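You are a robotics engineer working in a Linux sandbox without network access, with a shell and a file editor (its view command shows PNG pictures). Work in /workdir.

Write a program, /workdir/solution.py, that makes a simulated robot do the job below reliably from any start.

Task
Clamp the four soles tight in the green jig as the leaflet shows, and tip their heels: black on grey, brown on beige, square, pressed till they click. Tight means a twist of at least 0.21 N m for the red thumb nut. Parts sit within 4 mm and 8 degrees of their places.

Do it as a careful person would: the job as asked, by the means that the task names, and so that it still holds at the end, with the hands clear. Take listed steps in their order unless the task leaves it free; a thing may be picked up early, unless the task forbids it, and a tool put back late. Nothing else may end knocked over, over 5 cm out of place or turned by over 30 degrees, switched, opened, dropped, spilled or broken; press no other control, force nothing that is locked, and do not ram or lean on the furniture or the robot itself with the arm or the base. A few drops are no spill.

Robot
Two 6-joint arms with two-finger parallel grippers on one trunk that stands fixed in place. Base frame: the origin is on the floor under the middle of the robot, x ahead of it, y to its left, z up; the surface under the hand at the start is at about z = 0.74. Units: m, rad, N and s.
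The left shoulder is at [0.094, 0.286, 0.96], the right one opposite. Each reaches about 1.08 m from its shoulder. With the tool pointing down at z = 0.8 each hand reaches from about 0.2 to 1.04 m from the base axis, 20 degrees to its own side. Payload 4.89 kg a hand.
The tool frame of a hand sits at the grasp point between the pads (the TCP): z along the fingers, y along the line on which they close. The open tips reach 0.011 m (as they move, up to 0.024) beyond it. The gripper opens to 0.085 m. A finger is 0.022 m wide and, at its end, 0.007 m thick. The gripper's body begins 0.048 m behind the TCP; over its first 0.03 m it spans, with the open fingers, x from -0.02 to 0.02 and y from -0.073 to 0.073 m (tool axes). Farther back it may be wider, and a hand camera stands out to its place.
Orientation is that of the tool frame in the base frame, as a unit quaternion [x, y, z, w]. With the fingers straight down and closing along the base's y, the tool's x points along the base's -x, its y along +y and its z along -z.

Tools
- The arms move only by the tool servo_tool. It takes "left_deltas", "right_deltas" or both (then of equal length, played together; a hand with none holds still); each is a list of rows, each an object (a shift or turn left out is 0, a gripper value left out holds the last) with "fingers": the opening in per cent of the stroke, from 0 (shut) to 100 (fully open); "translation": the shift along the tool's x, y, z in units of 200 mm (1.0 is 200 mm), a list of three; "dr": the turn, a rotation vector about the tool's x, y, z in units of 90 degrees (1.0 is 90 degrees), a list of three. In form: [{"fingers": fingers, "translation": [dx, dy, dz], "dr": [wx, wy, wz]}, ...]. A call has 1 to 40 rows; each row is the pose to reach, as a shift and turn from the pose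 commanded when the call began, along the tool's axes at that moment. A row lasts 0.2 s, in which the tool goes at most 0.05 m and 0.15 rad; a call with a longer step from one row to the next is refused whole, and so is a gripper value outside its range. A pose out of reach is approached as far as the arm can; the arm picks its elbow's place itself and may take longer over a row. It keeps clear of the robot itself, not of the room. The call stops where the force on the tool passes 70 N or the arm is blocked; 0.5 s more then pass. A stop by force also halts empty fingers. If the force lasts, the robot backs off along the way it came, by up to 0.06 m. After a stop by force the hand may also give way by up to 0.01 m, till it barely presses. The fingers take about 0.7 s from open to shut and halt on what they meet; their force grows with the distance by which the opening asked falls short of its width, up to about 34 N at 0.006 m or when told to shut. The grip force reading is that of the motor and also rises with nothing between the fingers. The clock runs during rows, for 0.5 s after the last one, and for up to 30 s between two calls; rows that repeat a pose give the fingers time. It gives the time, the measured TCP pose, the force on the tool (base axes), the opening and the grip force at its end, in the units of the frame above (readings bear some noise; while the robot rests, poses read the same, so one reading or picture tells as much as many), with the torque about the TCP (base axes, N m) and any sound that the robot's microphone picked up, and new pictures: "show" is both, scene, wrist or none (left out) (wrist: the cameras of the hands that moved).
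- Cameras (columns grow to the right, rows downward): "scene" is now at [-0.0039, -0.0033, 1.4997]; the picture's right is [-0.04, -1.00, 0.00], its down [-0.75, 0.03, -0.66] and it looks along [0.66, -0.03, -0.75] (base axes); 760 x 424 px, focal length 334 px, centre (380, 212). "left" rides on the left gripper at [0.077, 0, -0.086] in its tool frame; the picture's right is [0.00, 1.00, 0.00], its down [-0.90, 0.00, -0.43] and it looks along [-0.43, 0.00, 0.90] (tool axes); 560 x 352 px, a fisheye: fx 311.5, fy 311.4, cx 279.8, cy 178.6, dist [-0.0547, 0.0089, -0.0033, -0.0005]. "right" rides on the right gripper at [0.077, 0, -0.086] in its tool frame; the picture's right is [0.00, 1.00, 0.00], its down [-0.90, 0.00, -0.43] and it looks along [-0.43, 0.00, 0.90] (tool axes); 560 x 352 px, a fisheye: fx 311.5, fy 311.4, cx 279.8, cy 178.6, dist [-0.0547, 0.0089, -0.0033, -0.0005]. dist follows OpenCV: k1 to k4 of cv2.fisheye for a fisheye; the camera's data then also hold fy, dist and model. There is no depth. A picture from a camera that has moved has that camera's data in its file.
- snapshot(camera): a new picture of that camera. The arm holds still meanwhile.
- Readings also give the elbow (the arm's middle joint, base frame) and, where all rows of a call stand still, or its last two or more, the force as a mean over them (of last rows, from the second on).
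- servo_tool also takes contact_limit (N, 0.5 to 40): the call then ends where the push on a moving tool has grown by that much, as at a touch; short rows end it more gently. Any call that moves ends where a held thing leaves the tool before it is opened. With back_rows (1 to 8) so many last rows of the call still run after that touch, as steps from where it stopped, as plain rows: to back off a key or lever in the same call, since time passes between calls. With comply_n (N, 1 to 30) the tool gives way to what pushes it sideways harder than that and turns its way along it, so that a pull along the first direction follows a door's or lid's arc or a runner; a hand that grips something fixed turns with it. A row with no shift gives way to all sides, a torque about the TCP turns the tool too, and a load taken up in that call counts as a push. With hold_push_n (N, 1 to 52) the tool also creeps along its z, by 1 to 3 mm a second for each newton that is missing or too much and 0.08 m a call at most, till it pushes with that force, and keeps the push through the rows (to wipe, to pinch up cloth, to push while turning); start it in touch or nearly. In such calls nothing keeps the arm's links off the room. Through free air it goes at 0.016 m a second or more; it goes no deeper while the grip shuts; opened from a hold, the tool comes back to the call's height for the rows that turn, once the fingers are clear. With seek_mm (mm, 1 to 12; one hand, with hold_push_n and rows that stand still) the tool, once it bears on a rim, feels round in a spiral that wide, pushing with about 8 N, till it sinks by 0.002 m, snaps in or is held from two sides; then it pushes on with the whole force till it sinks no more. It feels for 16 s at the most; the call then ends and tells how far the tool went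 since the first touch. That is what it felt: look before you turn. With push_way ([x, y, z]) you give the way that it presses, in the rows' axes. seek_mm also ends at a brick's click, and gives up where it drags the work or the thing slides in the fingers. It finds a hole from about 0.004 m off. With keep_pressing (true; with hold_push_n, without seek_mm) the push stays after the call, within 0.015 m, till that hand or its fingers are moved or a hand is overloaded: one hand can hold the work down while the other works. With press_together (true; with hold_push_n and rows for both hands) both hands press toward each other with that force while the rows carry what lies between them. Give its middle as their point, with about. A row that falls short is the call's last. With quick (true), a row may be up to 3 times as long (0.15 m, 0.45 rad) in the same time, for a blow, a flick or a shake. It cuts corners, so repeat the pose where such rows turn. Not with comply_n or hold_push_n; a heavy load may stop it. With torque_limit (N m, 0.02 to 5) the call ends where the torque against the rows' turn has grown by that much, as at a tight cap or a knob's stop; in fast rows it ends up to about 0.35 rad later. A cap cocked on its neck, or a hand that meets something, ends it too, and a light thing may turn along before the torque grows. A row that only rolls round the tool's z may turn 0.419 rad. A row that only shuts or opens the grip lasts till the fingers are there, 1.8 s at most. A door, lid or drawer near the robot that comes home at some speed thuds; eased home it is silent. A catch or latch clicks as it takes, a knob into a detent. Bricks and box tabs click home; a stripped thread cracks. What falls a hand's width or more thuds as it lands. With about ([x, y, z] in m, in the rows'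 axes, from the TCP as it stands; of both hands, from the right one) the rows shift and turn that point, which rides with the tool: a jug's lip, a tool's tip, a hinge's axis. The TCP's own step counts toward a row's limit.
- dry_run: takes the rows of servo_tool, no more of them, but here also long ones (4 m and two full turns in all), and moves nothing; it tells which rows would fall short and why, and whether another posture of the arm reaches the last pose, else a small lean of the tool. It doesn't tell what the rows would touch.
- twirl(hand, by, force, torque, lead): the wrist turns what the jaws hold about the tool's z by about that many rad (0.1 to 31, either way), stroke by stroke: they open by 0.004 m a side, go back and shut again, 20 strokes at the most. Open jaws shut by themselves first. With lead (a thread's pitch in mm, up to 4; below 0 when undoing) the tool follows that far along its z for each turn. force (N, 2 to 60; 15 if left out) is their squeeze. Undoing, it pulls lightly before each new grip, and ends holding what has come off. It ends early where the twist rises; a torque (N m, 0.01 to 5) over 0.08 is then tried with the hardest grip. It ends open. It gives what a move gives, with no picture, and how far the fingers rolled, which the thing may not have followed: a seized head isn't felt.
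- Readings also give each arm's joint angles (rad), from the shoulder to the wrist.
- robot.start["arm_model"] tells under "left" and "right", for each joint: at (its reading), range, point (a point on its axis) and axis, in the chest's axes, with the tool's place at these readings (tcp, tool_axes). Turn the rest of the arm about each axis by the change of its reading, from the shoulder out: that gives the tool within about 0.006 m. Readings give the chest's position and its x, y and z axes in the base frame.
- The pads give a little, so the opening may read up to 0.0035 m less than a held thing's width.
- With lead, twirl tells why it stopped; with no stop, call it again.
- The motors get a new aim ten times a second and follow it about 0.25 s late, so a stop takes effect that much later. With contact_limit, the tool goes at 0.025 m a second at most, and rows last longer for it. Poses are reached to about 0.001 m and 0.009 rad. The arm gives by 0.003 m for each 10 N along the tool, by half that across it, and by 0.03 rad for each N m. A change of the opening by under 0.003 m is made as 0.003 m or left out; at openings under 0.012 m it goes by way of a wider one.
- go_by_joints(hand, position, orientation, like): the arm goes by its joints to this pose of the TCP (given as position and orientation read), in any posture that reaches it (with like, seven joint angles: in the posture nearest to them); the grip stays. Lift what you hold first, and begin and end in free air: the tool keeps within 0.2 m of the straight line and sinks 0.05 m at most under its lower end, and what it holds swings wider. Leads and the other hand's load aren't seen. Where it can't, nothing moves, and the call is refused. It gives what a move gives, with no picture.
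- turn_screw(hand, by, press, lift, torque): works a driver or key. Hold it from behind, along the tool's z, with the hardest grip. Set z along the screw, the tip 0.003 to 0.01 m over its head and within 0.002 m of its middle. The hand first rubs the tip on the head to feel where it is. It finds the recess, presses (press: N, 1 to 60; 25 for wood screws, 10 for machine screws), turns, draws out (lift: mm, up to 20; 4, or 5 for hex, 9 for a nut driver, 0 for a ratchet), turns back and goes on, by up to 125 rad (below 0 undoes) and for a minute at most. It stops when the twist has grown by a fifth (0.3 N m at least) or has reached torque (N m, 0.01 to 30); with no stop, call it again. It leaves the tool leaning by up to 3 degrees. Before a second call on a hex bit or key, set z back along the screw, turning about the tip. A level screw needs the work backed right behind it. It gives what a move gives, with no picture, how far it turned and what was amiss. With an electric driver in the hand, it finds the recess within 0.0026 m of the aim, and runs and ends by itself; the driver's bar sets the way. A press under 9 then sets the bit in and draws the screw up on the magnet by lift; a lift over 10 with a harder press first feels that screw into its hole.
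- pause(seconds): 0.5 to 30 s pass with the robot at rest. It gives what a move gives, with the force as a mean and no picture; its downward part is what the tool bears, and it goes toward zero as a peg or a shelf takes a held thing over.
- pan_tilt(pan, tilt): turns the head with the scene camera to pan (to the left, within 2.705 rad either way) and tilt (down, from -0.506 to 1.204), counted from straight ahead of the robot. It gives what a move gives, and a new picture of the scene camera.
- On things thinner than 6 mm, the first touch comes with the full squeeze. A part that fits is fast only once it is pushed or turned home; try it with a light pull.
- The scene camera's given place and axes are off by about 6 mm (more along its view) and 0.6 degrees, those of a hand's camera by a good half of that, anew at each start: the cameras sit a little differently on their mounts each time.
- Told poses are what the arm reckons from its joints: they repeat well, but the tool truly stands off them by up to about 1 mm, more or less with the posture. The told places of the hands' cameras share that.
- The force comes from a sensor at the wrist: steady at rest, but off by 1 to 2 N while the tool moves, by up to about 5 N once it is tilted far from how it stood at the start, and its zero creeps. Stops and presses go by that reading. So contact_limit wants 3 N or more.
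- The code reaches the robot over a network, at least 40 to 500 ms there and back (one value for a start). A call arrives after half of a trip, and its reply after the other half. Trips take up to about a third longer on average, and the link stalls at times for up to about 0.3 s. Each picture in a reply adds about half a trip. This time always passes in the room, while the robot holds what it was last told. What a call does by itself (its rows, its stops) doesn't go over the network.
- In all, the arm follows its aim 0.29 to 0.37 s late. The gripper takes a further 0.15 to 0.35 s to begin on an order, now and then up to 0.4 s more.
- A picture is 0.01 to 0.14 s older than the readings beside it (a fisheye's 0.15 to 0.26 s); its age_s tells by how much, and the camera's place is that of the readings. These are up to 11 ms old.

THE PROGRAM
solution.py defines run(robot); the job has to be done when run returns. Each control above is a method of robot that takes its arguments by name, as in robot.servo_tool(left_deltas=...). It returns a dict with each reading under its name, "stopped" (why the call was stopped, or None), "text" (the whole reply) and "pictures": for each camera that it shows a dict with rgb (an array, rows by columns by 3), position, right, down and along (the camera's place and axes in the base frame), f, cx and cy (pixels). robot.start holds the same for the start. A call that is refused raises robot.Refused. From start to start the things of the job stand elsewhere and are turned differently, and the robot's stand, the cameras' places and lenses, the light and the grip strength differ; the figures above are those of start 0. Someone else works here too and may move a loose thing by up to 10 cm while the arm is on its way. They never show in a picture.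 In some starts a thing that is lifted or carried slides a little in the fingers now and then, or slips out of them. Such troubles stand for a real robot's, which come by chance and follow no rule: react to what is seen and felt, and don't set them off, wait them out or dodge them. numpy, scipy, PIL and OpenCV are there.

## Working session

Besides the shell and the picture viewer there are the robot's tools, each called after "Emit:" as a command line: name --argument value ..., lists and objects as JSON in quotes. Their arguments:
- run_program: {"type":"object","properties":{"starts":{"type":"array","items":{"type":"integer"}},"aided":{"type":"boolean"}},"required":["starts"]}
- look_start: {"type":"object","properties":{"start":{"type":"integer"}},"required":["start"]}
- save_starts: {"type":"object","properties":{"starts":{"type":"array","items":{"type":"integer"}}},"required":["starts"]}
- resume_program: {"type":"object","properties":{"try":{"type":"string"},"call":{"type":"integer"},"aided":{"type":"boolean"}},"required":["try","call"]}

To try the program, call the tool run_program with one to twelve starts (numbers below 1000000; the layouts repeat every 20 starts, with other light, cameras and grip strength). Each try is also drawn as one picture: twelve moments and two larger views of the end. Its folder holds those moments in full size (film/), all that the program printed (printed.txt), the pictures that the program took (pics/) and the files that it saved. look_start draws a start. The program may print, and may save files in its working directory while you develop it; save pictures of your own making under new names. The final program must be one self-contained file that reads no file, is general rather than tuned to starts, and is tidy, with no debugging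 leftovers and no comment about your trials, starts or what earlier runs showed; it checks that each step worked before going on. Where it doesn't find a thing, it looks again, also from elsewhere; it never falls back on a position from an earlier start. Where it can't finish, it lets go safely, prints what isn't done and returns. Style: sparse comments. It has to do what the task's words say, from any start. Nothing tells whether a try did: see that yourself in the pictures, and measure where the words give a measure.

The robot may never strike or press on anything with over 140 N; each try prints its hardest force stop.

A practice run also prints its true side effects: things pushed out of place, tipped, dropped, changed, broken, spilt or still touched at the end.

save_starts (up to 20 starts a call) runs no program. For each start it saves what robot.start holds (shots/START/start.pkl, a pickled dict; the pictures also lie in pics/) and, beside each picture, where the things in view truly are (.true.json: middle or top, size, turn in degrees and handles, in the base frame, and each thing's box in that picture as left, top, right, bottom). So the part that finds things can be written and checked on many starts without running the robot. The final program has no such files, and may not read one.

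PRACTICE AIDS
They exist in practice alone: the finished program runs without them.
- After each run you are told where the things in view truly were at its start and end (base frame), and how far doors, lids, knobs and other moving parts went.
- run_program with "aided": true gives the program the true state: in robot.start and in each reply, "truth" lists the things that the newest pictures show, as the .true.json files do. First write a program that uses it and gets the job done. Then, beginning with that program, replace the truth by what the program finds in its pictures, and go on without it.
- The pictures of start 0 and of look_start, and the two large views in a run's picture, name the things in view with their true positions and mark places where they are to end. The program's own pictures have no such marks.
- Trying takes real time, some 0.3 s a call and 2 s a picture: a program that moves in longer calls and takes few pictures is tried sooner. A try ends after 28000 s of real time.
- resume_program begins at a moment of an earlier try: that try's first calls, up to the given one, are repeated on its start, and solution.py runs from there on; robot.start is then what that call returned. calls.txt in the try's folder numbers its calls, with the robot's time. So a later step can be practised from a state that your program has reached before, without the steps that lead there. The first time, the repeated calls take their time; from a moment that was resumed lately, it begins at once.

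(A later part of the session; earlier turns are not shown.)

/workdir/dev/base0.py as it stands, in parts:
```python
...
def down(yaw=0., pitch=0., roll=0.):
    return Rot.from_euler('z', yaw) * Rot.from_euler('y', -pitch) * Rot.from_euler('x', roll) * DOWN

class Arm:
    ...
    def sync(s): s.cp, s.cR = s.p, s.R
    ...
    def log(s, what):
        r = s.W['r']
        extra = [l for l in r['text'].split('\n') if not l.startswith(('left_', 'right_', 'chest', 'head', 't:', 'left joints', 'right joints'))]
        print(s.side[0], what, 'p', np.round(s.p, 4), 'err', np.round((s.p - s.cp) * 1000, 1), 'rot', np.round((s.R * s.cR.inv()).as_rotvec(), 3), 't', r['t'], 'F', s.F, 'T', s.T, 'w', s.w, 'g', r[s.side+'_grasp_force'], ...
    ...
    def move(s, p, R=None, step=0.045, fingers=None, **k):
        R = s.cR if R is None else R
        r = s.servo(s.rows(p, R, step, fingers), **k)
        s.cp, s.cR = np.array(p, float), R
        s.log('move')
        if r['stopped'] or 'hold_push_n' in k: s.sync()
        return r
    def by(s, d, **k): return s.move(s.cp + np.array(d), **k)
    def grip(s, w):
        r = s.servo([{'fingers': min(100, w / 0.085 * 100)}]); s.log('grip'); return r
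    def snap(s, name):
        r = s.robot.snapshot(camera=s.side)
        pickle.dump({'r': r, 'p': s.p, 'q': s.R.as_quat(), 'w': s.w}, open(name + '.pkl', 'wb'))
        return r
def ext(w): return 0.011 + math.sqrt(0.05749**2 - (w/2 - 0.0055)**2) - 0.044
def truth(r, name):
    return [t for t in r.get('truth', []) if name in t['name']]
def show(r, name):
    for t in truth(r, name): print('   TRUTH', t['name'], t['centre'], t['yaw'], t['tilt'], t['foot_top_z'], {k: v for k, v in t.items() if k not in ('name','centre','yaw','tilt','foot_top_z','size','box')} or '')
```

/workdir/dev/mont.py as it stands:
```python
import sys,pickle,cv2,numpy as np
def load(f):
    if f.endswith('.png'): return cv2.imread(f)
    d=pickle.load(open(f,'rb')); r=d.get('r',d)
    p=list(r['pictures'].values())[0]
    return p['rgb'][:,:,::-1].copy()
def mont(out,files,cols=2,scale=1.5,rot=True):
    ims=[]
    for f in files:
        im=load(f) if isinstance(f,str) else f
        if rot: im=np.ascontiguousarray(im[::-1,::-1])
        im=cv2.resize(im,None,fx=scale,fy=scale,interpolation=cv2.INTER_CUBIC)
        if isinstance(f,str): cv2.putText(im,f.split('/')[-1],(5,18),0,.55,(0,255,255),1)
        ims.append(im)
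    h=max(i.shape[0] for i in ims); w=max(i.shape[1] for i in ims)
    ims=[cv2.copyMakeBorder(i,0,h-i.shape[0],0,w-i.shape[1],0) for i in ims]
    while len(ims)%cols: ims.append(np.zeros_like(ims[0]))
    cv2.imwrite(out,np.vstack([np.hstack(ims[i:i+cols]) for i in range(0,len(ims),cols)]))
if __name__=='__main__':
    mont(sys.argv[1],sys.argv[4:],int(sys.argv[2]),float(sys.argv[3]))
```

View /workdir/start0/pics/000_scene.png

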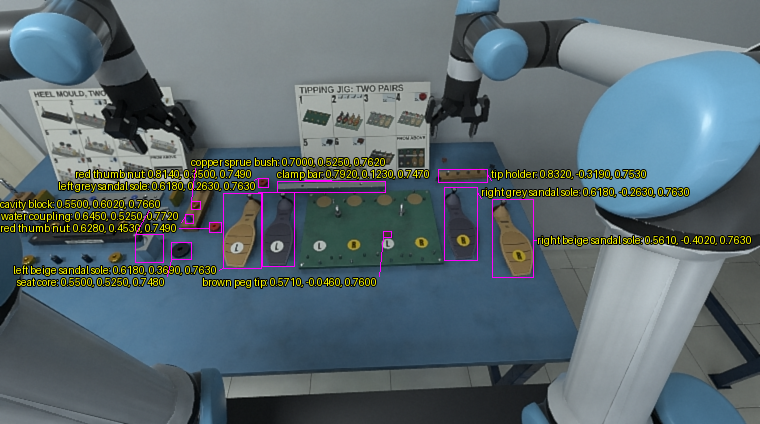

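```bash
cd /workdir && cat runs/009_start0/calls.txt | head -80; ls runs/002_start0 runs/003_start0; cat shots/0/pics/000_scene.true.json | head -c 3000
```

```text
1 2.4 s servo_tool
2 3.7 s servo_tool
3 5.2 s servo_tool
4 6.5 s servo_tool
5 8.4 s servo_tool
6 9.4 s servo_tool
7 11.2 s servo_tool
8 12.6 s servo_tool
9 13.7 s servo_tool
10 15.4 s servo_tool
11 16.9 s servo_tool
12 19.4 s servo_tool
13 20.7 s servo_tool
14 23.6 s servo_tool
15 23.8 s snapshot
16 26.1 s servo_tool
17 27.5 s servo_tool
18 29.2 s servo_tool
19 30.6 s servo_tool
20 34.3 s servo_tool
21 36.7 s servo_tool
22 38.9 s servo_tool
23 40.2 s servo_tool
24 42.7 s servo_tool
25 42.9 s snapshot
26 44.3 s servo_tool
27 46.9 s servo_tool
28 48.5 s servo_tool
29 49.6 s servo_tool
30 51.5 s servo_tool
31 53.6 s servo_tool
32 55.1 s servo_tool
33 57.6 s servo_tool
34 59.7 s servo_tool
35 61.4 s servo_tool
36 61.5 s snapshot
37 62.9 s servo_tool
38 64.9 s servo_tool
39 66.6 s servo_tool
40 67.7 s servo_tool
41 69.7 s servo_tool
42 71.2 s servo_tool
43 73.6 s servo_tool
44 75.5 s servo_tool
45 79.1 s servo_tool
46 79.2 s snapshot
47 80.6 s servo_tool
48 83.0 s servo_tool
49 84.5 s servo_tool
50 85.6 s servo_tool
51 88.3 s servo_tool
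52 91.5 s servo_tool
53 91.6 s snapshot
54 93.0 s servo_tool
55 95.3 s servo_tool
56 96.8 s servo_tool
57 98.0 s servo_tool
58 99.5 s servo_tool
59 99.6 s snapshot
60 102.2 s servo_tool
61 102.3 s snapshot
62 103.5 s servo_tool
63 103.6 s snapshot
64 108.1 s servo_tool
65 108.2 s snapshot
66 109.7 s servo_tool
67 111.0 s servo_tool
68 111.1 s snapshot
runs/002_start0:
bar.pkl
calls.txt
film
film.png
holder.pkl
jig0.pkl
jig1.pkl
leaf0.pkl
leaf1.pkl
leaf2.pkl
leaf3.pkl
leaf4.pkl
nut.pkl
pics
printed.txt
sole0.pkl
sole1.pkl
sole2.pkl
sole3.pkl
solution.py
stud.pkl
tip0.pkl
tip1.pkl

runs/003_start0:
cal_left00.pkl
cal_left01.pkl
cal_left02.pkl
cal_left03.pkl
cal_left04.pkl
cal_left05.pkl
cal_left06.pkl
cal_left07.pkl
cal_left08.pkl
cal_left09.pkl
cal_left10.pkl
cal_left11.pkl
cal_left12.pkl
cal_left13.pkl
cal_left14.pkl
cal_left15.pkl
cal_left16.pkl
cal_right00.pkl
cal_right01.pkl
cal_right02.pkl
cal_right03.pkl
cal_right04.pkl
cal_right05.pkl
cal_right06.pkl
cal_right07.pkl
cal_right08.pkl
cal_right09.pkl
cal_right10.pkl
cal_right11.pkl
cal_right12.pkl
cal_right13.pkl
cal_right14.pkl
cal_right15.pkl
cal_right16.pkl
calls.txt
film
film.png
fing0.pkl
fing18.pkl
fing30.pkl
fing40.pkl
fing60.pkl
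leafside.pkl
other0.pkl
other24.pkl
other40.pkl
other85.pkl
pics
printed.txt
solution.py
{"time_s": 0.0, "things": [{"name": "left grey sandal sole", "centre": [0.618, 0.263, 0.763], "size": [0.251, 0.085, 0.046], "yaw": -178.0, "tilt": 0, "foot_top_z": [0.74, 0.786], "box": [262, 192, 294, 266]}, {"name": "right grey sandal sole", "centre": [0.618, -0.263, 0.763], "size": [0.251, 0.085, 0.046], "yaw": 179.0, "tilt": 0, "foot_top_z": [0.74, 0.786], "box": [444, 187, 477, 260]}, {"name": "left beige sandal sole", "centre": [0.618, 0.369, 0.763], "size": [0.251, 0.085, 0.046], "yaw": 179.0, "tilt": 0, "foot_top_z": [0.74, 0.786], "box": [223, 193, 261, 268]}, {"name": "right beige sandal sole", "centre": [0.561, -0.402, 0.763], "size": [0.251, 0.085, 0.046], "yaw": 180.0, "tilt": 0, "foot_top_z": [0.74, 0.786], "box": [492, 199, 533, 277]}, {"name": "clamp bar", "centre": [0.792, 0.123, 0.747], "size": [0.35, 0.024, 0.014], "yaw": 90.0, "tilt": 0, "foot_top_z": [0.74, 0.754], "box": [277, 181, 385, 192]}, {"name": "red thumb nut", "centre": [0.814, 0.35, 0.749], "size": [0.03, 0.03, 0.019], "yaw": -23.0, "tilt": 0, "foot_top_z": [0.74, 0.759], "box": [258, 178, 268, 187]}, {"name": "red thumb nut", "centre": [0.628, 0.453, 0.749], "size": [0.03, 0.03, 0.019], "yaw": 167.0, "tilt": 0, "foot_top_z": [0.74, 0.759], "box": [209, 222, 221, 232]}, {"name": "black peg tip", "centre": [0.806, -0.231, 0.748], "size": [0.018, 0.018, 0.017], "yaw": 64.0, "tilt": 0, "foot_top_z": [0.74, 0.757]}, {"name": "black peg tip", "centre": [0.862, -0.427, 0.748], "size": [0.018, 0.018, 0.017], "yaw": -114.0, "tilt": 0, "foot_top_z": [0.74, 0.757]}, {"name": "brown peg tip", "centre": [0.904, -0.268, 0.748], "size": [0.018, 0.018, 0.017], "yaw": -102.0, "tilt": 0, "foot_top_z": [0.74, 0.757]},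 {"name": "brown peg tip", "centre": [0.571, -0.046, 0.76], "size": [0.018, 0.018, 0.017], "yaw": 11.0, "tilt": 0, "foot_top_z": [0.752, 0.769], "box": [383, 231, 391, 237]}, {"name": "tip holder", "centre": [0.832, -0.319, 0.753], "size": [0.16, 0.04, 0.026], "yaw": -86.0, "tilt": 0, "foot_top_z": [0.74, 0.766], "box": [438, 169, 487, 182]}, {"name": "water coupling", "centre": [0.645, 0.525, 0.772], "size": [0.017, 0.017, 0.035], "yaw": 90.0, "tilt": 0, "foot_top_z": [0.755, 0.79], "box": [185, 214, 193, 223]}, {"name": "seat core", "centre": [0.55, 0.525, 0.748], "size": [0.048, 0.048, 0.016], "yaw": -90.0, "tilt": 0, "foot_top_z": [0.74, 0.757], "box": [171, 242, 191, 259]}, {"name": "copper sprue bush", "centre": [0.7, 0.525, 0.762], "size": [0.022, 0.022, 0.033], "yaw": -90.0, "tilt": 0, "foot_top_z": [0.746, 0.779], "box": [191, 201, 200, 209]}, {"name": "cavity block", "centre": [0.55, 0.602, 0.766], "size": [0.029, 0.054, 0.052], "yaw": -90.0, "tilt": 0, "foot_top_z": [0.74, 0.792], "box": [135, 234, 163, 262]}]}
```

```bash
cd /workdir && python3 dev/mont.py v/leaf.png 2 1.6 runs/002_start0/leaf1.pkl runs/002_start0/leaf2.pkl runs/002_start0/leaf3.pkl runs/002_start0/leaf4.pkl; python3 dev/mont.py v/parts.png 3 1.1 runs/002_start0/{jig0,sole0,sole2,nut,tip0,tip1,holder,stud,bar}.pkl
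```

```text
(no output)
```

View /workdir/v/leaf.png

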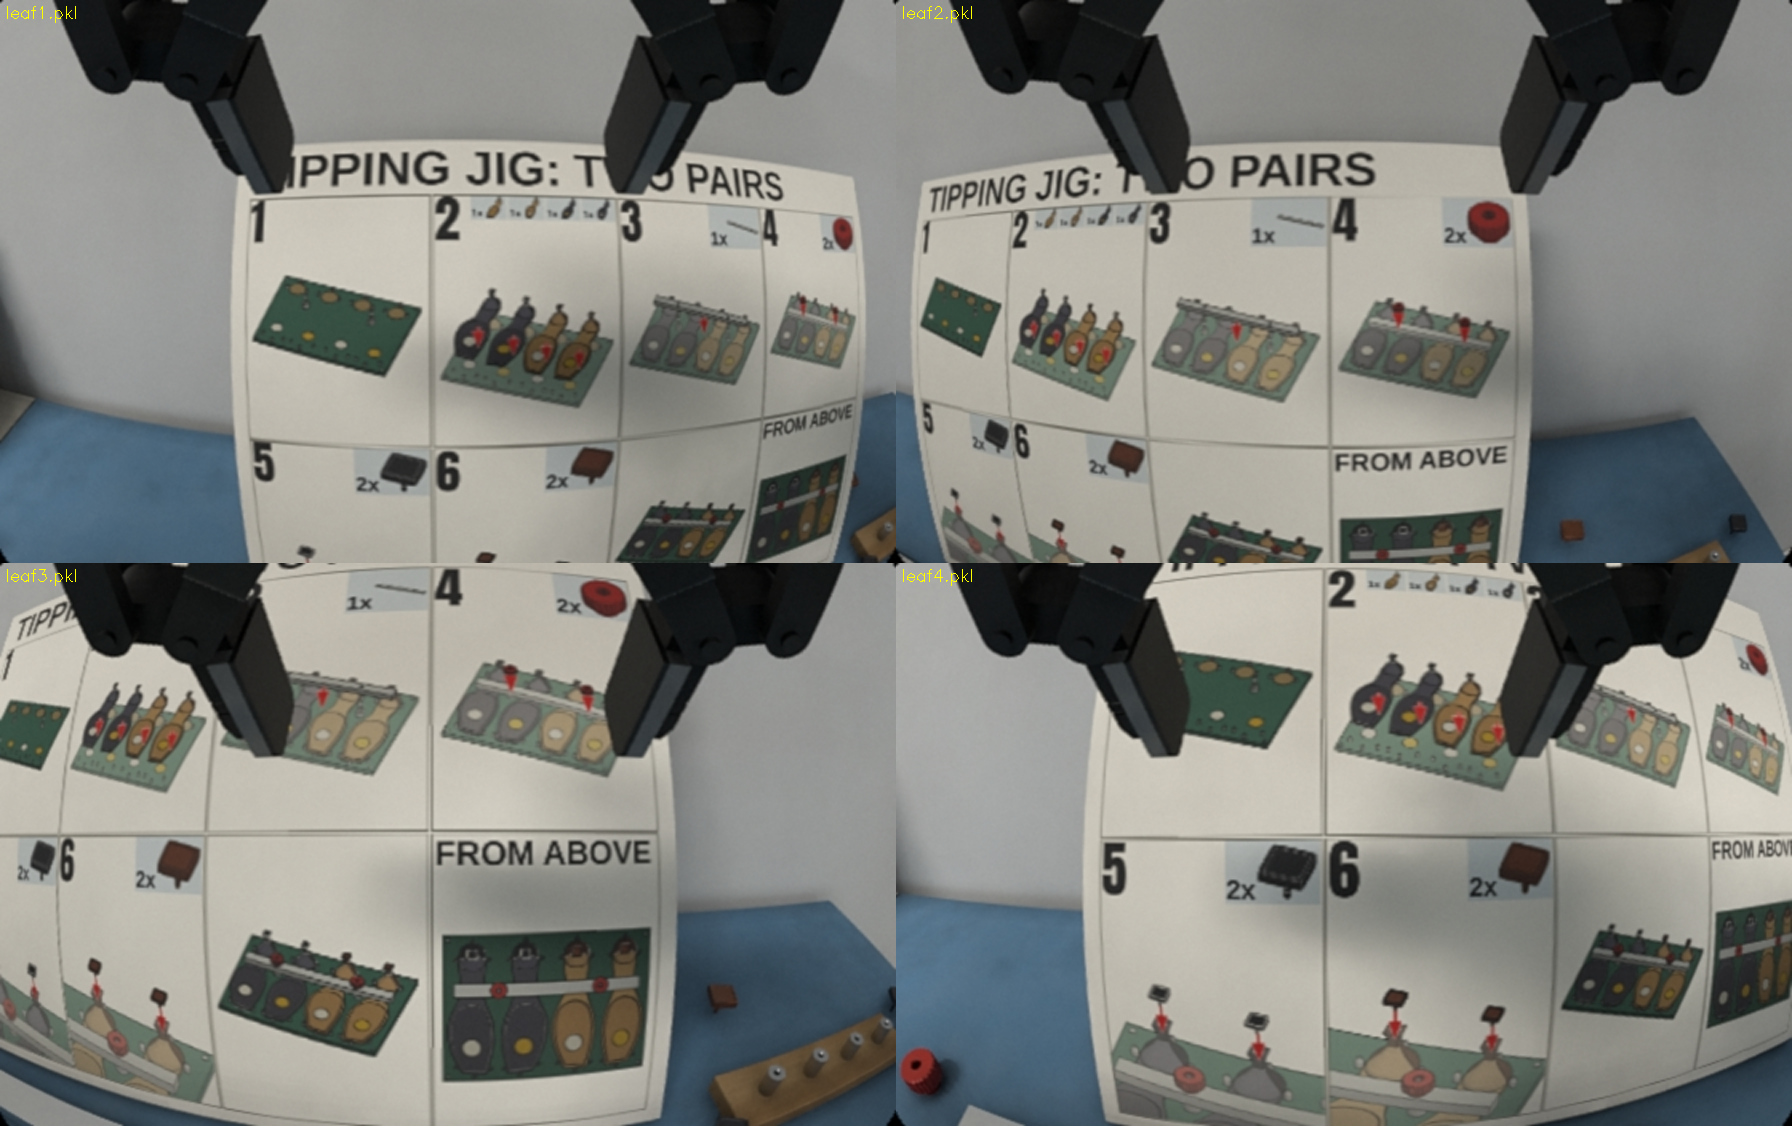

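View /workdir/v/parts.png

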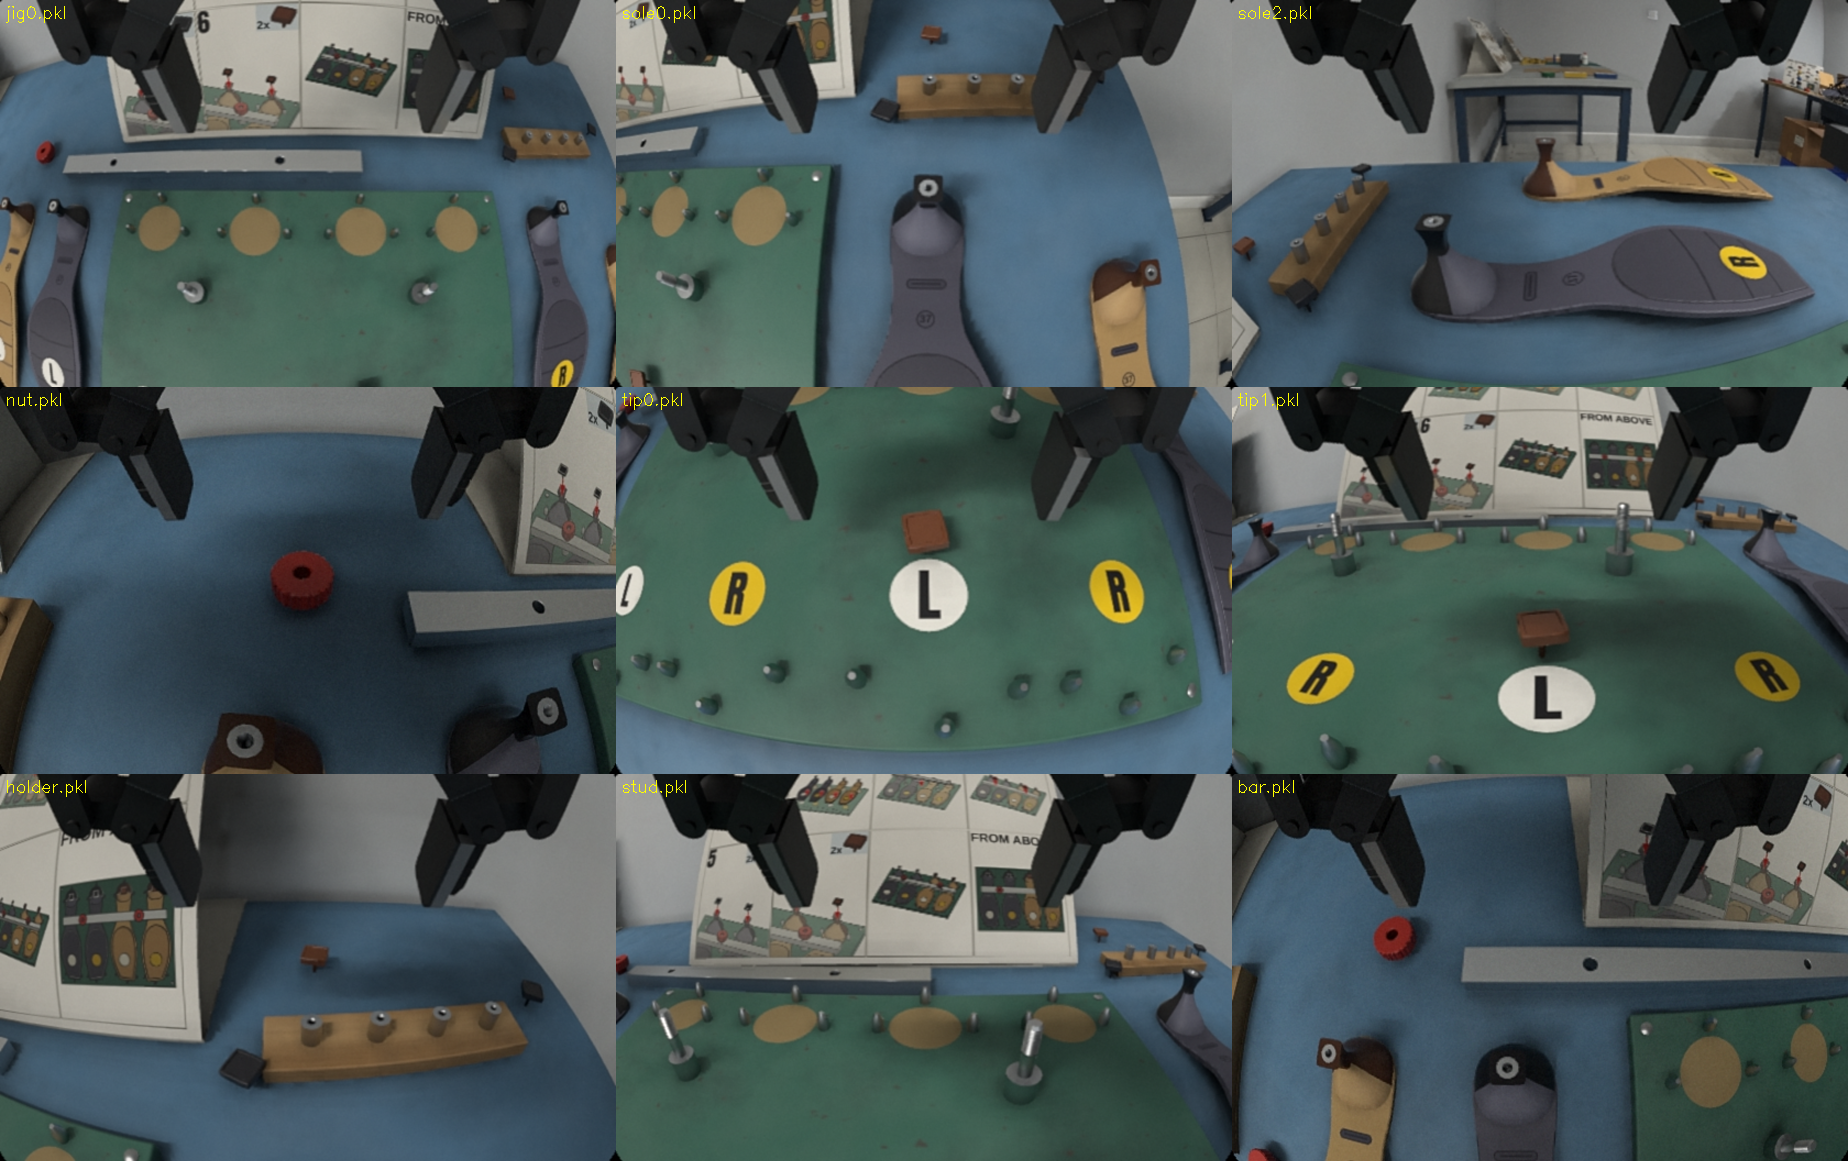

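```bash
cd /workdir && sed -i '$ d' dev/base0.py && tail -3 dev/base0.py && cat dev/base0.py > solution.py && cat >> solution.py <<'EOF'

def run(robot):
    W = {'r': robot.pause(seconds=0.5)}
    L, R = Arm(robot, 'left', W), Arm(robot, 'right', W)
    L.move([0.814, 0.35, 0.88], down(0), fingers=55)
    L.move([0.814, 0.35, 0.74 + ext(0.03) + 0.006], step=0.03)
    L.grip(0)
    L.by([0, 0, 0.08], step=0.03); show(L.snap('n0'), 'nut')
    L.move([0.657, 0.095, L.cp[2]], step=0.03); show(L.snap('n1'), 'nut')
    L.move([0.657, 0.095, 0.794 + ext(0.03) + 0.006 + 0.005], step=0.03); show(L.snap('n2'), 'nut')
    L.by([0, 0, -0.02], step=0.001, contact_limit=4); show(L.snap('n3'), 'nut')
    for i in range(4):
        r = robot.twirl(hand='left', by=25, force=15, torque=0.3, lead=1.25); W['r'] = r; L.log('twirl'); L.sync()
        print(r['text'])
        show(L.snap('n4_%d' % i), 'nut')
        if r['stopped']: break
    L.grip(0.05)
    L.by([0, 0, 0.08]); r = L.snap('n5'); show(r, 'nut'); show(r, 'bar'); show(r, 'sole')
EOF
```

```text
def truth(r, name):
    return [t for t in r.get('truth', []) if name in t['name']]
def show(r, name):
```

Emit:
resume_program --try "009_start0" --call 68 --aided true

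```text
start 0: the program crashed; ended at 111 s after 0 calls; force stops 0; side effects: none; picture: runs/010_start0/film.png
truly, at the start (base frame, m): left grey sandal sole middle [0.618, 0.263, 0.763], turned -178.0 degrees; right grey sandal sole middle [0.618, -0.263, 0.763], turned 179.0 degrees; left beige sandal sole middle [0.618, 0.369, 0.763], turned 179.0 degrees; right beige sandal sole middle [0.561, -0.402, 0.763], turned 180.0 degrees; clamp bar middle [0.792, 0.123, 0.747], turned 90.0 degrees; red thumb nut middle [0.814, 0.35, 0.749], turned -23.0 degrees; red thumb nut middle [0.628, 0.453, 0.749], turned 167.0 degrees; black peg tip middle [0.806, -0.231, 0.748], turned 64.0 degrees; black peg tip middle [0.862, -0.427, 0.748], turned -114.0 degrees; brown peg tip middle [0.904, -0.268, 0.748], turned -102.0 degrees; brown peg tip middle [0.571, -0.046, 0.76], turned 11.0 degrees; tip holder middle [0.832, -0.319, 0.753], turned -86.0 degrees; water coupling middle [0.645, 0.525, 0.772], turned 90.0 degrees; seat core middle [0.55, 0.525, 0.748], turned -90.0 degrees; copper sprue bush middle [0.7, 0.525, 0.762], turned -90.0 degrees; cavity block middle [0.55, 0.602, 0.766], turned -90.0 degrees
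truly, at the end (base frame, m): left grey sandal sole middle [0.619, 0.143, 0.775], turned -180.0 degrees; right grey sandal sole middle [0.593, 0.028, 0.779], turned -172.0 degrees; left beige sandal sole middle [0.618, -0.048, 0.778], turned -180.0 degrees; right beige sandal sole middle [0.619, -0.143, 0.775], turned -180.0 degrees; clamp bar middle [0.658, 0.0, 0.774], turned 90.0 degrees; red thumb nut middle [0.814, 0.35, 0.749], turned -23.0 degrees; black peg tip middle [0.806, -0.231, 0.748], turned 64.0 degrees; black peg tip middle [0.862, -0.427, 0.748], turned -114.0 degrees; brown peg tip middle [0.904, -0.268, 0.748], turned -102.0 degrees; brown peg tip middle [0.43, -0.25, 0.748], turned 0.0 degrees; tipping leaflet middle [0.924, 0.009, 0.873], turned -89.0 degrees; tip holder middle [0.832, -0.319, 0.753], turned -86.0 degrees
Traceback (most recent call last):
  File "solution.py", line 62
    def run(robot):
    ^^^
IndentationError: expected an indented block after function definition on line 60
```

```bash
cd /workdir && cat >> dev/base0.py <<'EOF'
    for t in truth(r, name): print('   TRUTH', t['name'], t['centre'], t['yaw'], t['tilt'], t['foot_top_z'], {k: v for k, v in t.items() if k not in ('name','centre','yaw','tilt','foot_top_z','size','box')} or '')
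EOF
sed -n '/^def run/,$p' solution.py > dev/exp_nut.py && cat dev/base0.py dev/exp_nut.py > solution.py && python3 -m py_compile solution.py
```

```text
(no output)
```

Emit:
resume_program --try "009_start0" --call 68 --aided true

```text
start 0: the program ran to its end; ended at 213 s after 19 calls; force stops 0; side effects: none; picture: runs/011_start0/film.png
truly, at the start (base frame, m): left grey sandal sole middle [0.618, 0.263, 0.763], turned -178.0 degrees; right grey sandal sole middle [0.618, -0.263, 0.763], turned 179.0 degrees; left beige sandal sole middle [0.618, 0.369, 0.763], turned 179.0 degrees; right beige sandal sole middle [0.561, -0.402, 0.763], turned 180.0 degrees; clamp bar middle [0.792, 0.123, 0.747], turned 90.0 degrees; red thumb nut middle [0.814, 0.35, 0.749], turned -23.0 degrees; red thumb nut middle [0.628, 0.453, 0.749], turned 167.0 degrees; black peg tip middle [0.806, -0.231, 0.748], turned 64.0 degrees; black peg tip middle [0.862, -0.427, 0.748], turned -114.0 degrees; brown peg tip middle [0.904, -0.268, 0.748], turned -102.0 degrees; brown peg tip middle [0.571, -0.046, 0.76], turned 11.0 degrees; tip holder middle [0.832, -0.319, 0.753], turned -86.0 degrees; water coupling middle [0.645, 0.525, 0.772], turned 90.0 degrees; seat core middle [0.55, 0.525, 0.748], turned -90.0 degrees; copper sprue bush middle [0.7, 0.525, 0.762], turned -90.0 degrees; cavity block middle [0.55, 0.602, 0.766], turned -90.0 degrees
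truly, at the end (base frame, m): left grey sandal sole middle [0.619, 0.143, 0.775], turned -180.0 degrees; right grey sandal sole middle [0.593, 0.028, 0.779], turned -172.0 degrees; left beige sandal sole middle [0.618, -0.048, 0.778], turned -180.0 degrees; right beige sandal sole middle [0.619, -0.143, 0.775], turned -180.0 degrees; clamp bar middle [0.658, 0.0, 0.774], turned 90.0 degrees; red thumb nut middle [0.658, 0.095, 0.794], turned -16.0 degrees; red thumb nut middle [0.628, 0.453, 0.749], turned 167.0 degrees; black peg tip middle [0.806, -0.231, 0.748], turned 64.0 degrees; black peg tip middle [0.862, -0.427, 0.748], turned -114.0 degrees; brown peg tip middle [0.904, -0.268, 0.748], turned -102.0 degrees; brown peg tip middle [0.43, -0.25, 0.748], turned 0.0 degrees; tipping leaflet middle [0.924, 0.009, 0.873], turned -89.0 degrees; tip holder middle [0.832, -0.319, 0.753], turned -86.0 degrees; water coupling middle [0.645, 0.525, 0.772], turned 90.0 degrees
rasp_force: 0.0
right_joint angles: [-0.12, 0.195, 0.0, 1.866, 2.059, 1.569, -0.12]
right_elbow: [0.143, -0.4232, 1.377]
chest position: [0.0001, 0.0001, 0.9599]
chest axes: [[1.0, 0.0, 0.0], [0.0, 1.0, 0.0], [0.0, 0.0, 1.0]]
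head pan, tilt: [-0.04, 0.846]
fingers rolled: 18.675
strokes: 7
   TRUTH red thumb nut [0.658, 0.095, 0.794] -16.0 0 [0.784, 0.803] 
   TRUTH red thumb nut [0.628, 0.453, 0.749] 167.0 0 [0.74, 0.759] 
l twirl p [0.6553 0.097  0.8271] err [-2.3  1.9  3.6] rot [0.009 0.004 3.14 ] t 210.1 F [-0.3  0.1  0. ] T [ 0.   -0.04  0.  ] w 0.0 g 27.4 the grip shut on nothing ['fingers rolled: 0.0', 'strokes: 0', 'stopped: the grip shut on nothing']
t: 210.1
left_position: [0.6553, 0.097, 0.8271]
left_orientation: [-0.085, 0.996, 0.0, 0.0]
left_contact_force: [-0.3, 0.1, 0.0]
left_mean force: [-0.25, 0.65, 0.82]
left_wrist_torque: [0.0, -0.04, 0.0]
left_gripper_width: 0.0
left_grasp_force: 27.4
left_joint angles: [0.298, 0.628, 0.0, 1.585, 2.211, 1.571, 0.469]
left_elbow: [0.2972, 0.3401, 1.3039]
right_position: [0.5999, -0.3501, 0.9496]
right_orientation: [0.0, 1.0, 0.001, -0.001]
right_contact_force: [0.0, -0.6, 0.8]
right_mean force: [0.01, -0.65, 0.75]
right_wrist_torque: [0.08, 0.0, 0.01]
right_gripper_width: 0.0803
right_grasp_force: 0.0
right_joint angles: [-0.12, 0.195, 0.0, 1.866, 2.059, 1.569, -0.12]
right_elbow: [0.143, -0.4232, 1.377]
chest position: [0.0001, 0.0001, 0.9599]
chest axes: [[1.0, 0.0, 0.0], [0.0, 1.0, 0.0], [0.0, 0.0, 1.0]]
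head pan, tilt: [-0.04, 0.846]
fingers rolled: 0.0
strokes: 0
stopped: the grip shut on nothing
   TRUTH red thumb nut [0.658, 0.095, 0.794] -15.0 0 [0.784, 0.803] 
   TRUTH red thumb nut [0.628, 0.453, 0.749] 167.0 0 [0.74, 0.759] 
l grip p [0.6553 0.0969 0.8274] err [ 0.  -0.1  0.3] rot [0. 0. 0.] t 212.0 F [ 0.   0.2 -0.5] T [-0.02  0.01 -0.01] w 0.0505 g 0.1  
l move p [0.6557 0.0968 0.907 ] err [ 0.4 -0.2 -0.1] rot [0. 0. 0.] t 213.2 F [ 0.1 -0.3 -1.1] T [0.05 0.03 0.01] w 0.0505 g 0.0  
   TRUTH red thumb nut [0.658, 0.095, 0.794] -16.0 0 [0.784, 0.803] 
   TRUTH red thumb nut [0.628, 0.453, 0.749] 167.0 0 [0.74, 0.759] 
   TRUTH clamp bar [0.658, 0.0, 0.774] 90.0 7 [0.766, 0.782] 
   TRUTH left grey sandal sole [0.619, 0.143, 0.775] -180.0 0 [0.752, 0.798] 
   TRUTH right grey sandal sole [0.593, 0.028, 0.779] -172.0 11 [0.748, 0.809] 
   TRUTH left beige sandal sole [0.618, -0.048, 0.778] -180.0 2 [0.752, 0.805] 
   TRUTH right beige sandal sole [0.619, -0.143, 0.775] -180.0 0 [0.752, 0.798]
```

```bash
cd /workdir && grep -vE '^(left_|right_|chest|head|t:)' runs/011_start0/printed.txt | grep -v "0.628, 0.453" | cut -c1-330; python3 dev/mont.py v/m.png 3 1.1 runs/011_start0/{n0,n2,n3,n4_0,n4_1,n5}.pkl
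```

```text
l move p [0.8149 0.3488 0.8809] err [ 0.9 -1.2  0.9] rot [-0.004  0.004 -0.006] t 115.4 F [ 0.  -0.6 -0.5] T [ 0.09  0.   -0.01] w 0.0465 g 0.1  
l move p [0.8152 0.3491 0.7702] err [ 1.2 -0.9  0.5] rot [-0.002  0.    -0.002] t 117.0 F [-0.5  0.1  0.1] T [ 0.01 -0.04  0.  ] w 0.0465 g 0.1  
l grip p [0.8152 0.3491 0.7699] err [ 1.2 -0.9  0.2] rot [-0.002  0.    -0.002] t 119.1 F [0.3 0.4 0.2] T [-0.03  0.06  0.  ] w 0.0295 g 33.3  
l move p [0.8148 0.3492 0.8495] err [ 0.8 -0.8 -0.2] rot [-0.002  0.    -0.002] t 120.4 F [ 0.  -0.2 -0.9] T [ 0.02  0.   -0.01] w 0.0295 g 33.3  
   TRUTH red thumb nut [0.813, 0.349, 0.83] -22.0 0 [0.82, 0.839] 
l move p [0.657  0.0948 0.8501] err [ 0.  -0.2  0.4] rot [-0.002  0.    -0.002] t 123.3 F [-0.2  0.1 -0.6] T [-0.01 -0.01 -0.01] w 0.0295 g 34.1  
   TRUTH red thumb nut [0.655, 0.094, 0.83] -22.0 0 [0.82, 0.839] 
l move p [0.6568 0.0944 0.8287] err [-0.2 -0.6  0. ] rot [-0.002  0.    -0.002] t 124.4 F [ 0.   0.1 -0.7] T [-0.01  0.02  0.01] w 0.0295 g 33.5  
   TRUTH red thumb nut [0.656, 0.094, 0.808] -22.0 0 [0.799, 0.818] 
l move p [0.6574 0.0945 0.8256] err [ 0.4 -0.5 16.9] rot [-0.002  0.    -0.002] t 126.7 F [-0.2  0.  -0.1] T [-0.02  0.    0.  ] w 0.0295 g 34.0 stopped in row 7 (left hand): the force on the tool changed by as much 
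   TRUTH red thumb nut [0.656, 0.094, 0.805] -22.0 0 [0.796, 0.815] 
l twirl p [0.6576 0.0951 0.8235] err [ 0.2  0.6 -2.1] rot [-0.009 -0.006 -2.967] t 192.4 F [-0.3  0.  -0.4] T [ 0.02 -0.03 -0.01] w 0.0443 g 0.2  ['fingers rolled: 18.675', 'strokes: 7']
fingers rolled: 18.675
strokes: 7
   TRUTH red thumb nut [0.658, 0.095, 0.794] -16.0 0 [0.784, 0.803] 
l twirl p [0.6553 0.097  0.8271] err [-2.3  1.9  3.6] rot [0.009 0.004 3.14 ] t 210.1 F [-0.3  0.1  0. ] T [ 0.   -0.04  0.  ] w 0.0 g 27.4 the grip shut on nothing ['fingers rolled: 0.0', 'strokes: 0', 'stopped: the grip shut on nothing']
fingers rolled: 0.0
strokes: 0
stopped: the grip shut on nothing
   TRUTH red thumb nut [0.658, 0.095, 0.794] -15.0 0 [0.784, 0.803] 
l grip p [0.6553 0.0969 0.8274] err [ 0.  -0.1  0.3] rot [0. 0. 0.] t 212.0 F [ 0.   0.2 -0.5] T [-0.02  0.01 -0.01] w 0.0505 g 0.1  
l move p [0.6557 0.0968 0.907 ] err [ 0.4 -0.2 -0.1] rot [0. 0. 0.] t 213.2 F [ 0.1 -0.3 -1.1] T [0.05 0.03 0.01] w 0.0505 g 0.0  
   TRUTH red thumb nut [0.658, 0.095, 0.794] -16.0 0 [0.784, 0.803] 
   TRUTH clamp bar [0.658, 0.0, 0.774] 90.0 7 [0.766, 0.782] 
   TRUTH left grey sandal sole [0.619, 0.143, 0.775] -180.0 0 [0.752, 0.798] 
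   TRUTH right grey sandal sole [0.593, 0.028, 0.779] -172.0 11 [0.748, 0.809] 
   TRUTH left beige sandal sole [0.618, -0.048, 0.778] -180.0 2 [0.752, 0.805] 
   TRUTH right beige sandal sole [0.619, -0.143, 0.775] -180.0 0 [0.752, 0.798] 
```

View /workdir/v/m.png

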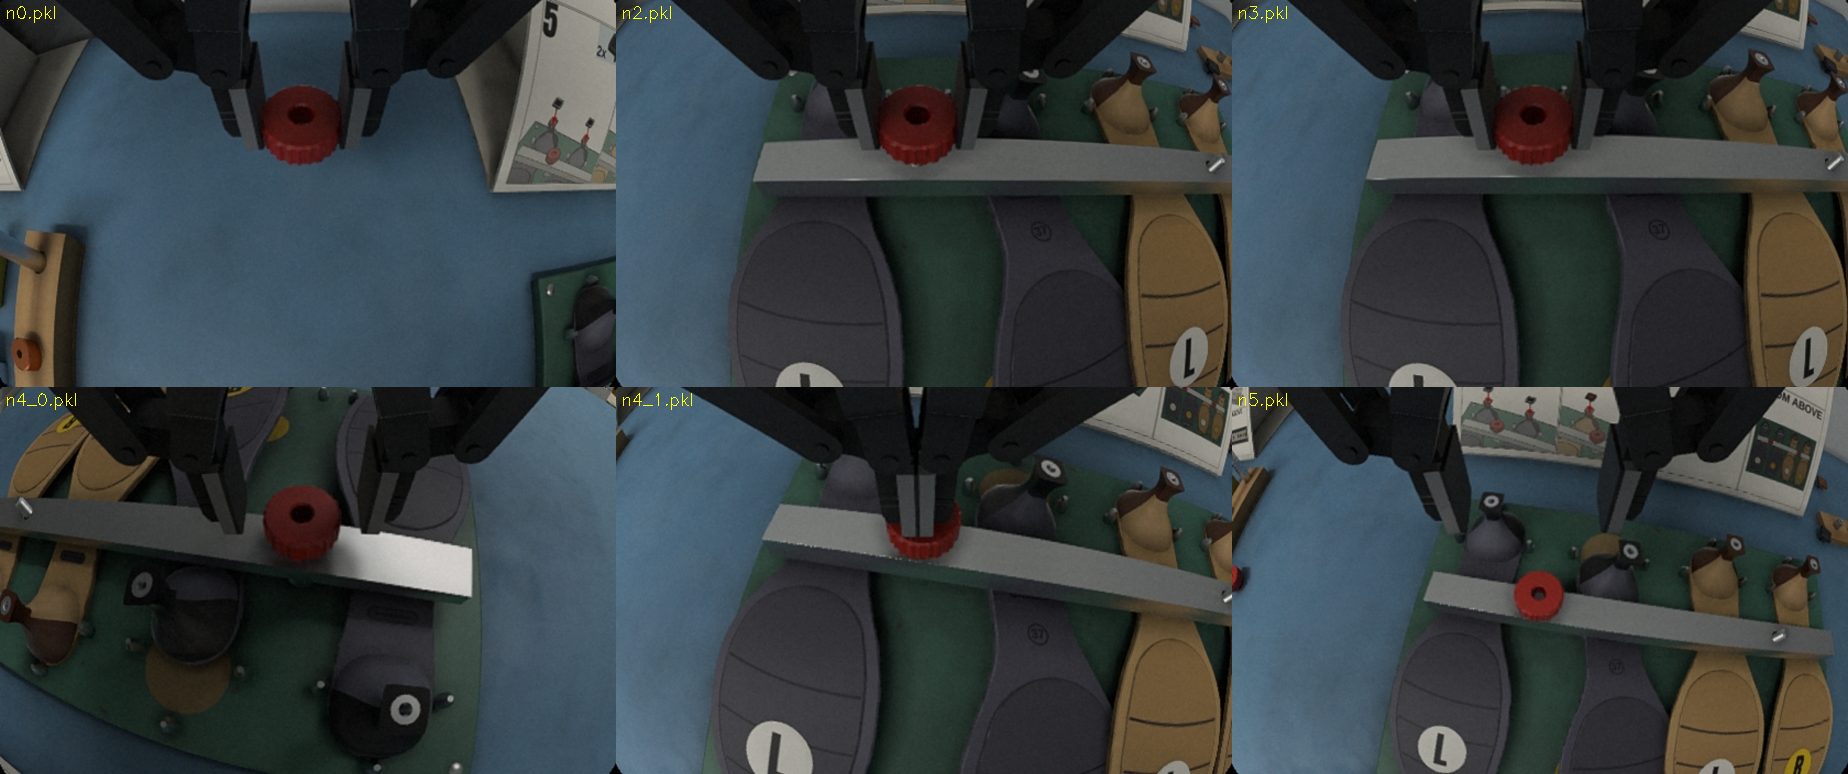

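```bash
cd /workdir && sed -n '/^def run/,$p' runs/009_start0/solution.py > dev/exp_build.py && cat dev/base0.py dev/exp_build.py > solution.py && python3 -m py_compile solution.py
```

```text
(no output)
```

Emit:
run_program --starts '[20]' --aided true

```text
start 20: the program ran to its end; ended at 110 s after 68 calls; force stops 0; side effects: none; picture: runs/012_start20/film.png
truly, at the start (base frame, m): left grey sandal sole middle [0.618, 0.263, 0.763], turned -178.0 degrees; right grey sandal sole middle [0.618, -0.263, 0.763], turned 179.0 degrees; left beige sandal sole middle [0.618, 0.369, 0.763], turned 179.0 degrees; right beige sandal sole middle [0.561, -0.402, 0.763], turned 180.0 degrees; clamp bar middle [0.792, 0.123, 0.747], turned 90.0 degrees; red thumb nut middle [0.814, 0.35, 0.749], turned -23.0 degrees; red thumb nut middle [0.628, 0.453, 0.749], turned 167.0 degrees; black peg tip middle [0.806, -0.231, 0.748], turned 64.0 degrees; black peg tip middle [0.862, -0.427, 0.748], turned -114.0 degrees; brown peg tip middle [0.904, -0.268, 0.748], turned -102.0 degrees; brown peg tip middle [0.571, -0.046, 0.76], turned 11.0 degrees; water coupling middle [0.645, 0.525, 0.772], turned 90.0 degrees; seat core middle [0.55, 0.525, 0.748], turned -90.0 degrees; copper sprue bush middle [0.7, 0.525, 0.762], turned -90.0 degrees; drilled holder middle [0.705, 0.525, 0.753], turned -90.0 degrees; guide pillar middle [0.765, 0.525, 0.792], turned -90.0 degrees
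truly, at the end (base frame, m): left grey sandal sole middle [0.619, 0.143, 0.775], turned -180.0 degrees; right grey sandal sole middle [0.622, 0.048, 0.781], turned -180.0 degrees; left beige sandal sole middle [0.623, -0.048, 0.781], turned 179.0 degrees; right beige sandal sole middle [0.619, -0.143, 0.775], turned -180.0 degrees; clamp bar middle [0.805, 0.122, 0.752], turned 91.0 degrees; red thumb nut middle [0.814, 0.35, 0.749], turned -23.0 degrees; black peg tip middle [0.806, -0.231, 0.748], turned 64.0 degrees; black peg tip middle [0.862, -0.427, 0.748], turned -114.0 degrees; brown peg tip middle [0.904, -0.268, 0.748], turned -102.0 degrees; brown peg tip middle [0.43, -0.25, 0.748], turned 0.0 degrees; tipping leaflet middle [0.924, 0.009, 0.873], turned -89.0 degrees; tip holder middle [0.832, -0.319, 0.753], turned -86.0 degrees
dal sole [0.623, -0.048, 0.781] 179.0 3 [0.751, 0.81] 
l move p [0.5991 0.3493 0.9527] err [-0.9 -0.7  2.7] rot [-0.002 -0.    -0.   ] t 85.5 F [ 0.  -0.3  0.3] T [ 0.06 -0.02 -0.01] w 0.0803 g 0.1  
l move p [0.7914 0.123  0.8503] err [-0.6  0.   0.3] rot [0.008 0.003 0.001] t 88.7 F [0.5 0.2 1.1] T [-0.04  0.06 -0.01] w 0.036 g 0.0  
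l move p [0.7918 0.1237 0.7904] err [-0.2  0.7  0.4] rot [0.008 0.003 0.   ] t 90.3 F [0.6 0.3 1. ] T [-0.06  0.08  0.  ] w 0.036 g 0.0  
l move p [0.7918 0.1238 0.7664] err [-0.2  0.8  0.3] rot [0.008 0.003 0.   ] t 92.8 F [0.4 0.  0.8] T [-0.01  0.04 -0.01] w 0.036 g 0.0  
l grip p [0.7918 0.1238 0.7665] err [-0.2  0.8  0.4] rot [0.008 0.003 0.   ] t 94.2 F [0.  0.1 1.3] T [ 0.02  0.04 -0.01] w 0.024 g 43.3  
l move p [0.7918 0.1238 0.7766] err [-0.2  0.8  0.5] rot [0.008 0.003 0.   ] t 95.4 F [ 0.3 -0.5 -2.7] T [ 0.06  0.04 -0.02] w 0.024 g 43.5  
l move p [0.7818 0.1232 0.8367] err [-0.2  0.2  0.6] rot [0.007 0.001 0.   ] t 96.9 F [0.2 0.  0.2] T [ 0.01  0.03 -0.04] w 0.0 g 35.0 stopped in row 4 (left hand): the held thing left the tool; the comman 
   TRUTH clamp bar [0.804, 0.122, 0.752] 91.0 89 [0.74, 0.764] 
l move p [ 0.6571 -0.0004  0.8362] err [ 0.1 -0.4 -0.5] rot [0.001 0.001 0.   ] t 99.7 F [0.1 0.6 0.7] T [-0.07  0.03 -0.02] w 0.0 g 35.2  
   TRUTH clamp bar [0.805, 0.122, 0.752] 91.0 90 [0.74, 0.764] 
l move p [ 0.6572 -0.0003  0.8244] err [ 0.2 -0.3  0.3] rot [0. 0. 0.] t 100.9 F [0.2 0.2 0.1] T [-0.03  0.02 -0.02] w 0.0 g 35.6  
   TRUTH clamp bar [0.805, 0.122, 0.752] 91.0 90 [0.74, 0.764] 
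l move p [ 0.6572 -0.0002  0.7837] err [ 0.2 -0.2 -0.4] rot [0.001 0.001 0.   ] t 106.1 F [-0.1  0.2  0.6] T [-0.03 -0.01  0.  ] w 0.0 g 35.3  
   TRUTH clamp bar [0.805, 0.122, 0.752] 91.0 90 [0.74, 0.764] 
l grip p [ 0.6572 -0.0002  0.7837] err [ 0.2 -0.2 -0.4] rot [0.001 0.001 0.   ] t 108.0 F [0.4 0.  0.9] T [0.   0.05 0.  ] w 0.0347 g 0.0  
l move p [ 0.6571 -0.0001  0.883 ] err [ 0.1 -0.1 -1.1] rot [0. 0. 0.] t 109.4 F [ 0.   0.2 -0.2] T [-0.02  0.   -0.03] w 0.0347 g 0.1  
   TRUTH clamp bar [0.805, 0.122, 0.752] 91.0 90 [0.74, 0.764] 
   TRUTH tipping leaflet [0.924, 0.009, 0.873] -89.0 0 [0.74, 1.005] 
   TRUTH left grey sandal sole [0.619, 0.143, 0.775] -180.0 0 [0.752, 0.798] 
   TRUTH right grey sandal sole [0.622, 0.048, 0.781] -180.0 3 [0.751, 0.81] 
   TRUTH left beige sandal sole [0.623, -0.048, 0.781] 179.0 3 [0.751, 0.81] 
   TRUTH right beige sandal sole [0.619, -0.143, 0.775] -180.0 0 [0.752, 0.798]
```

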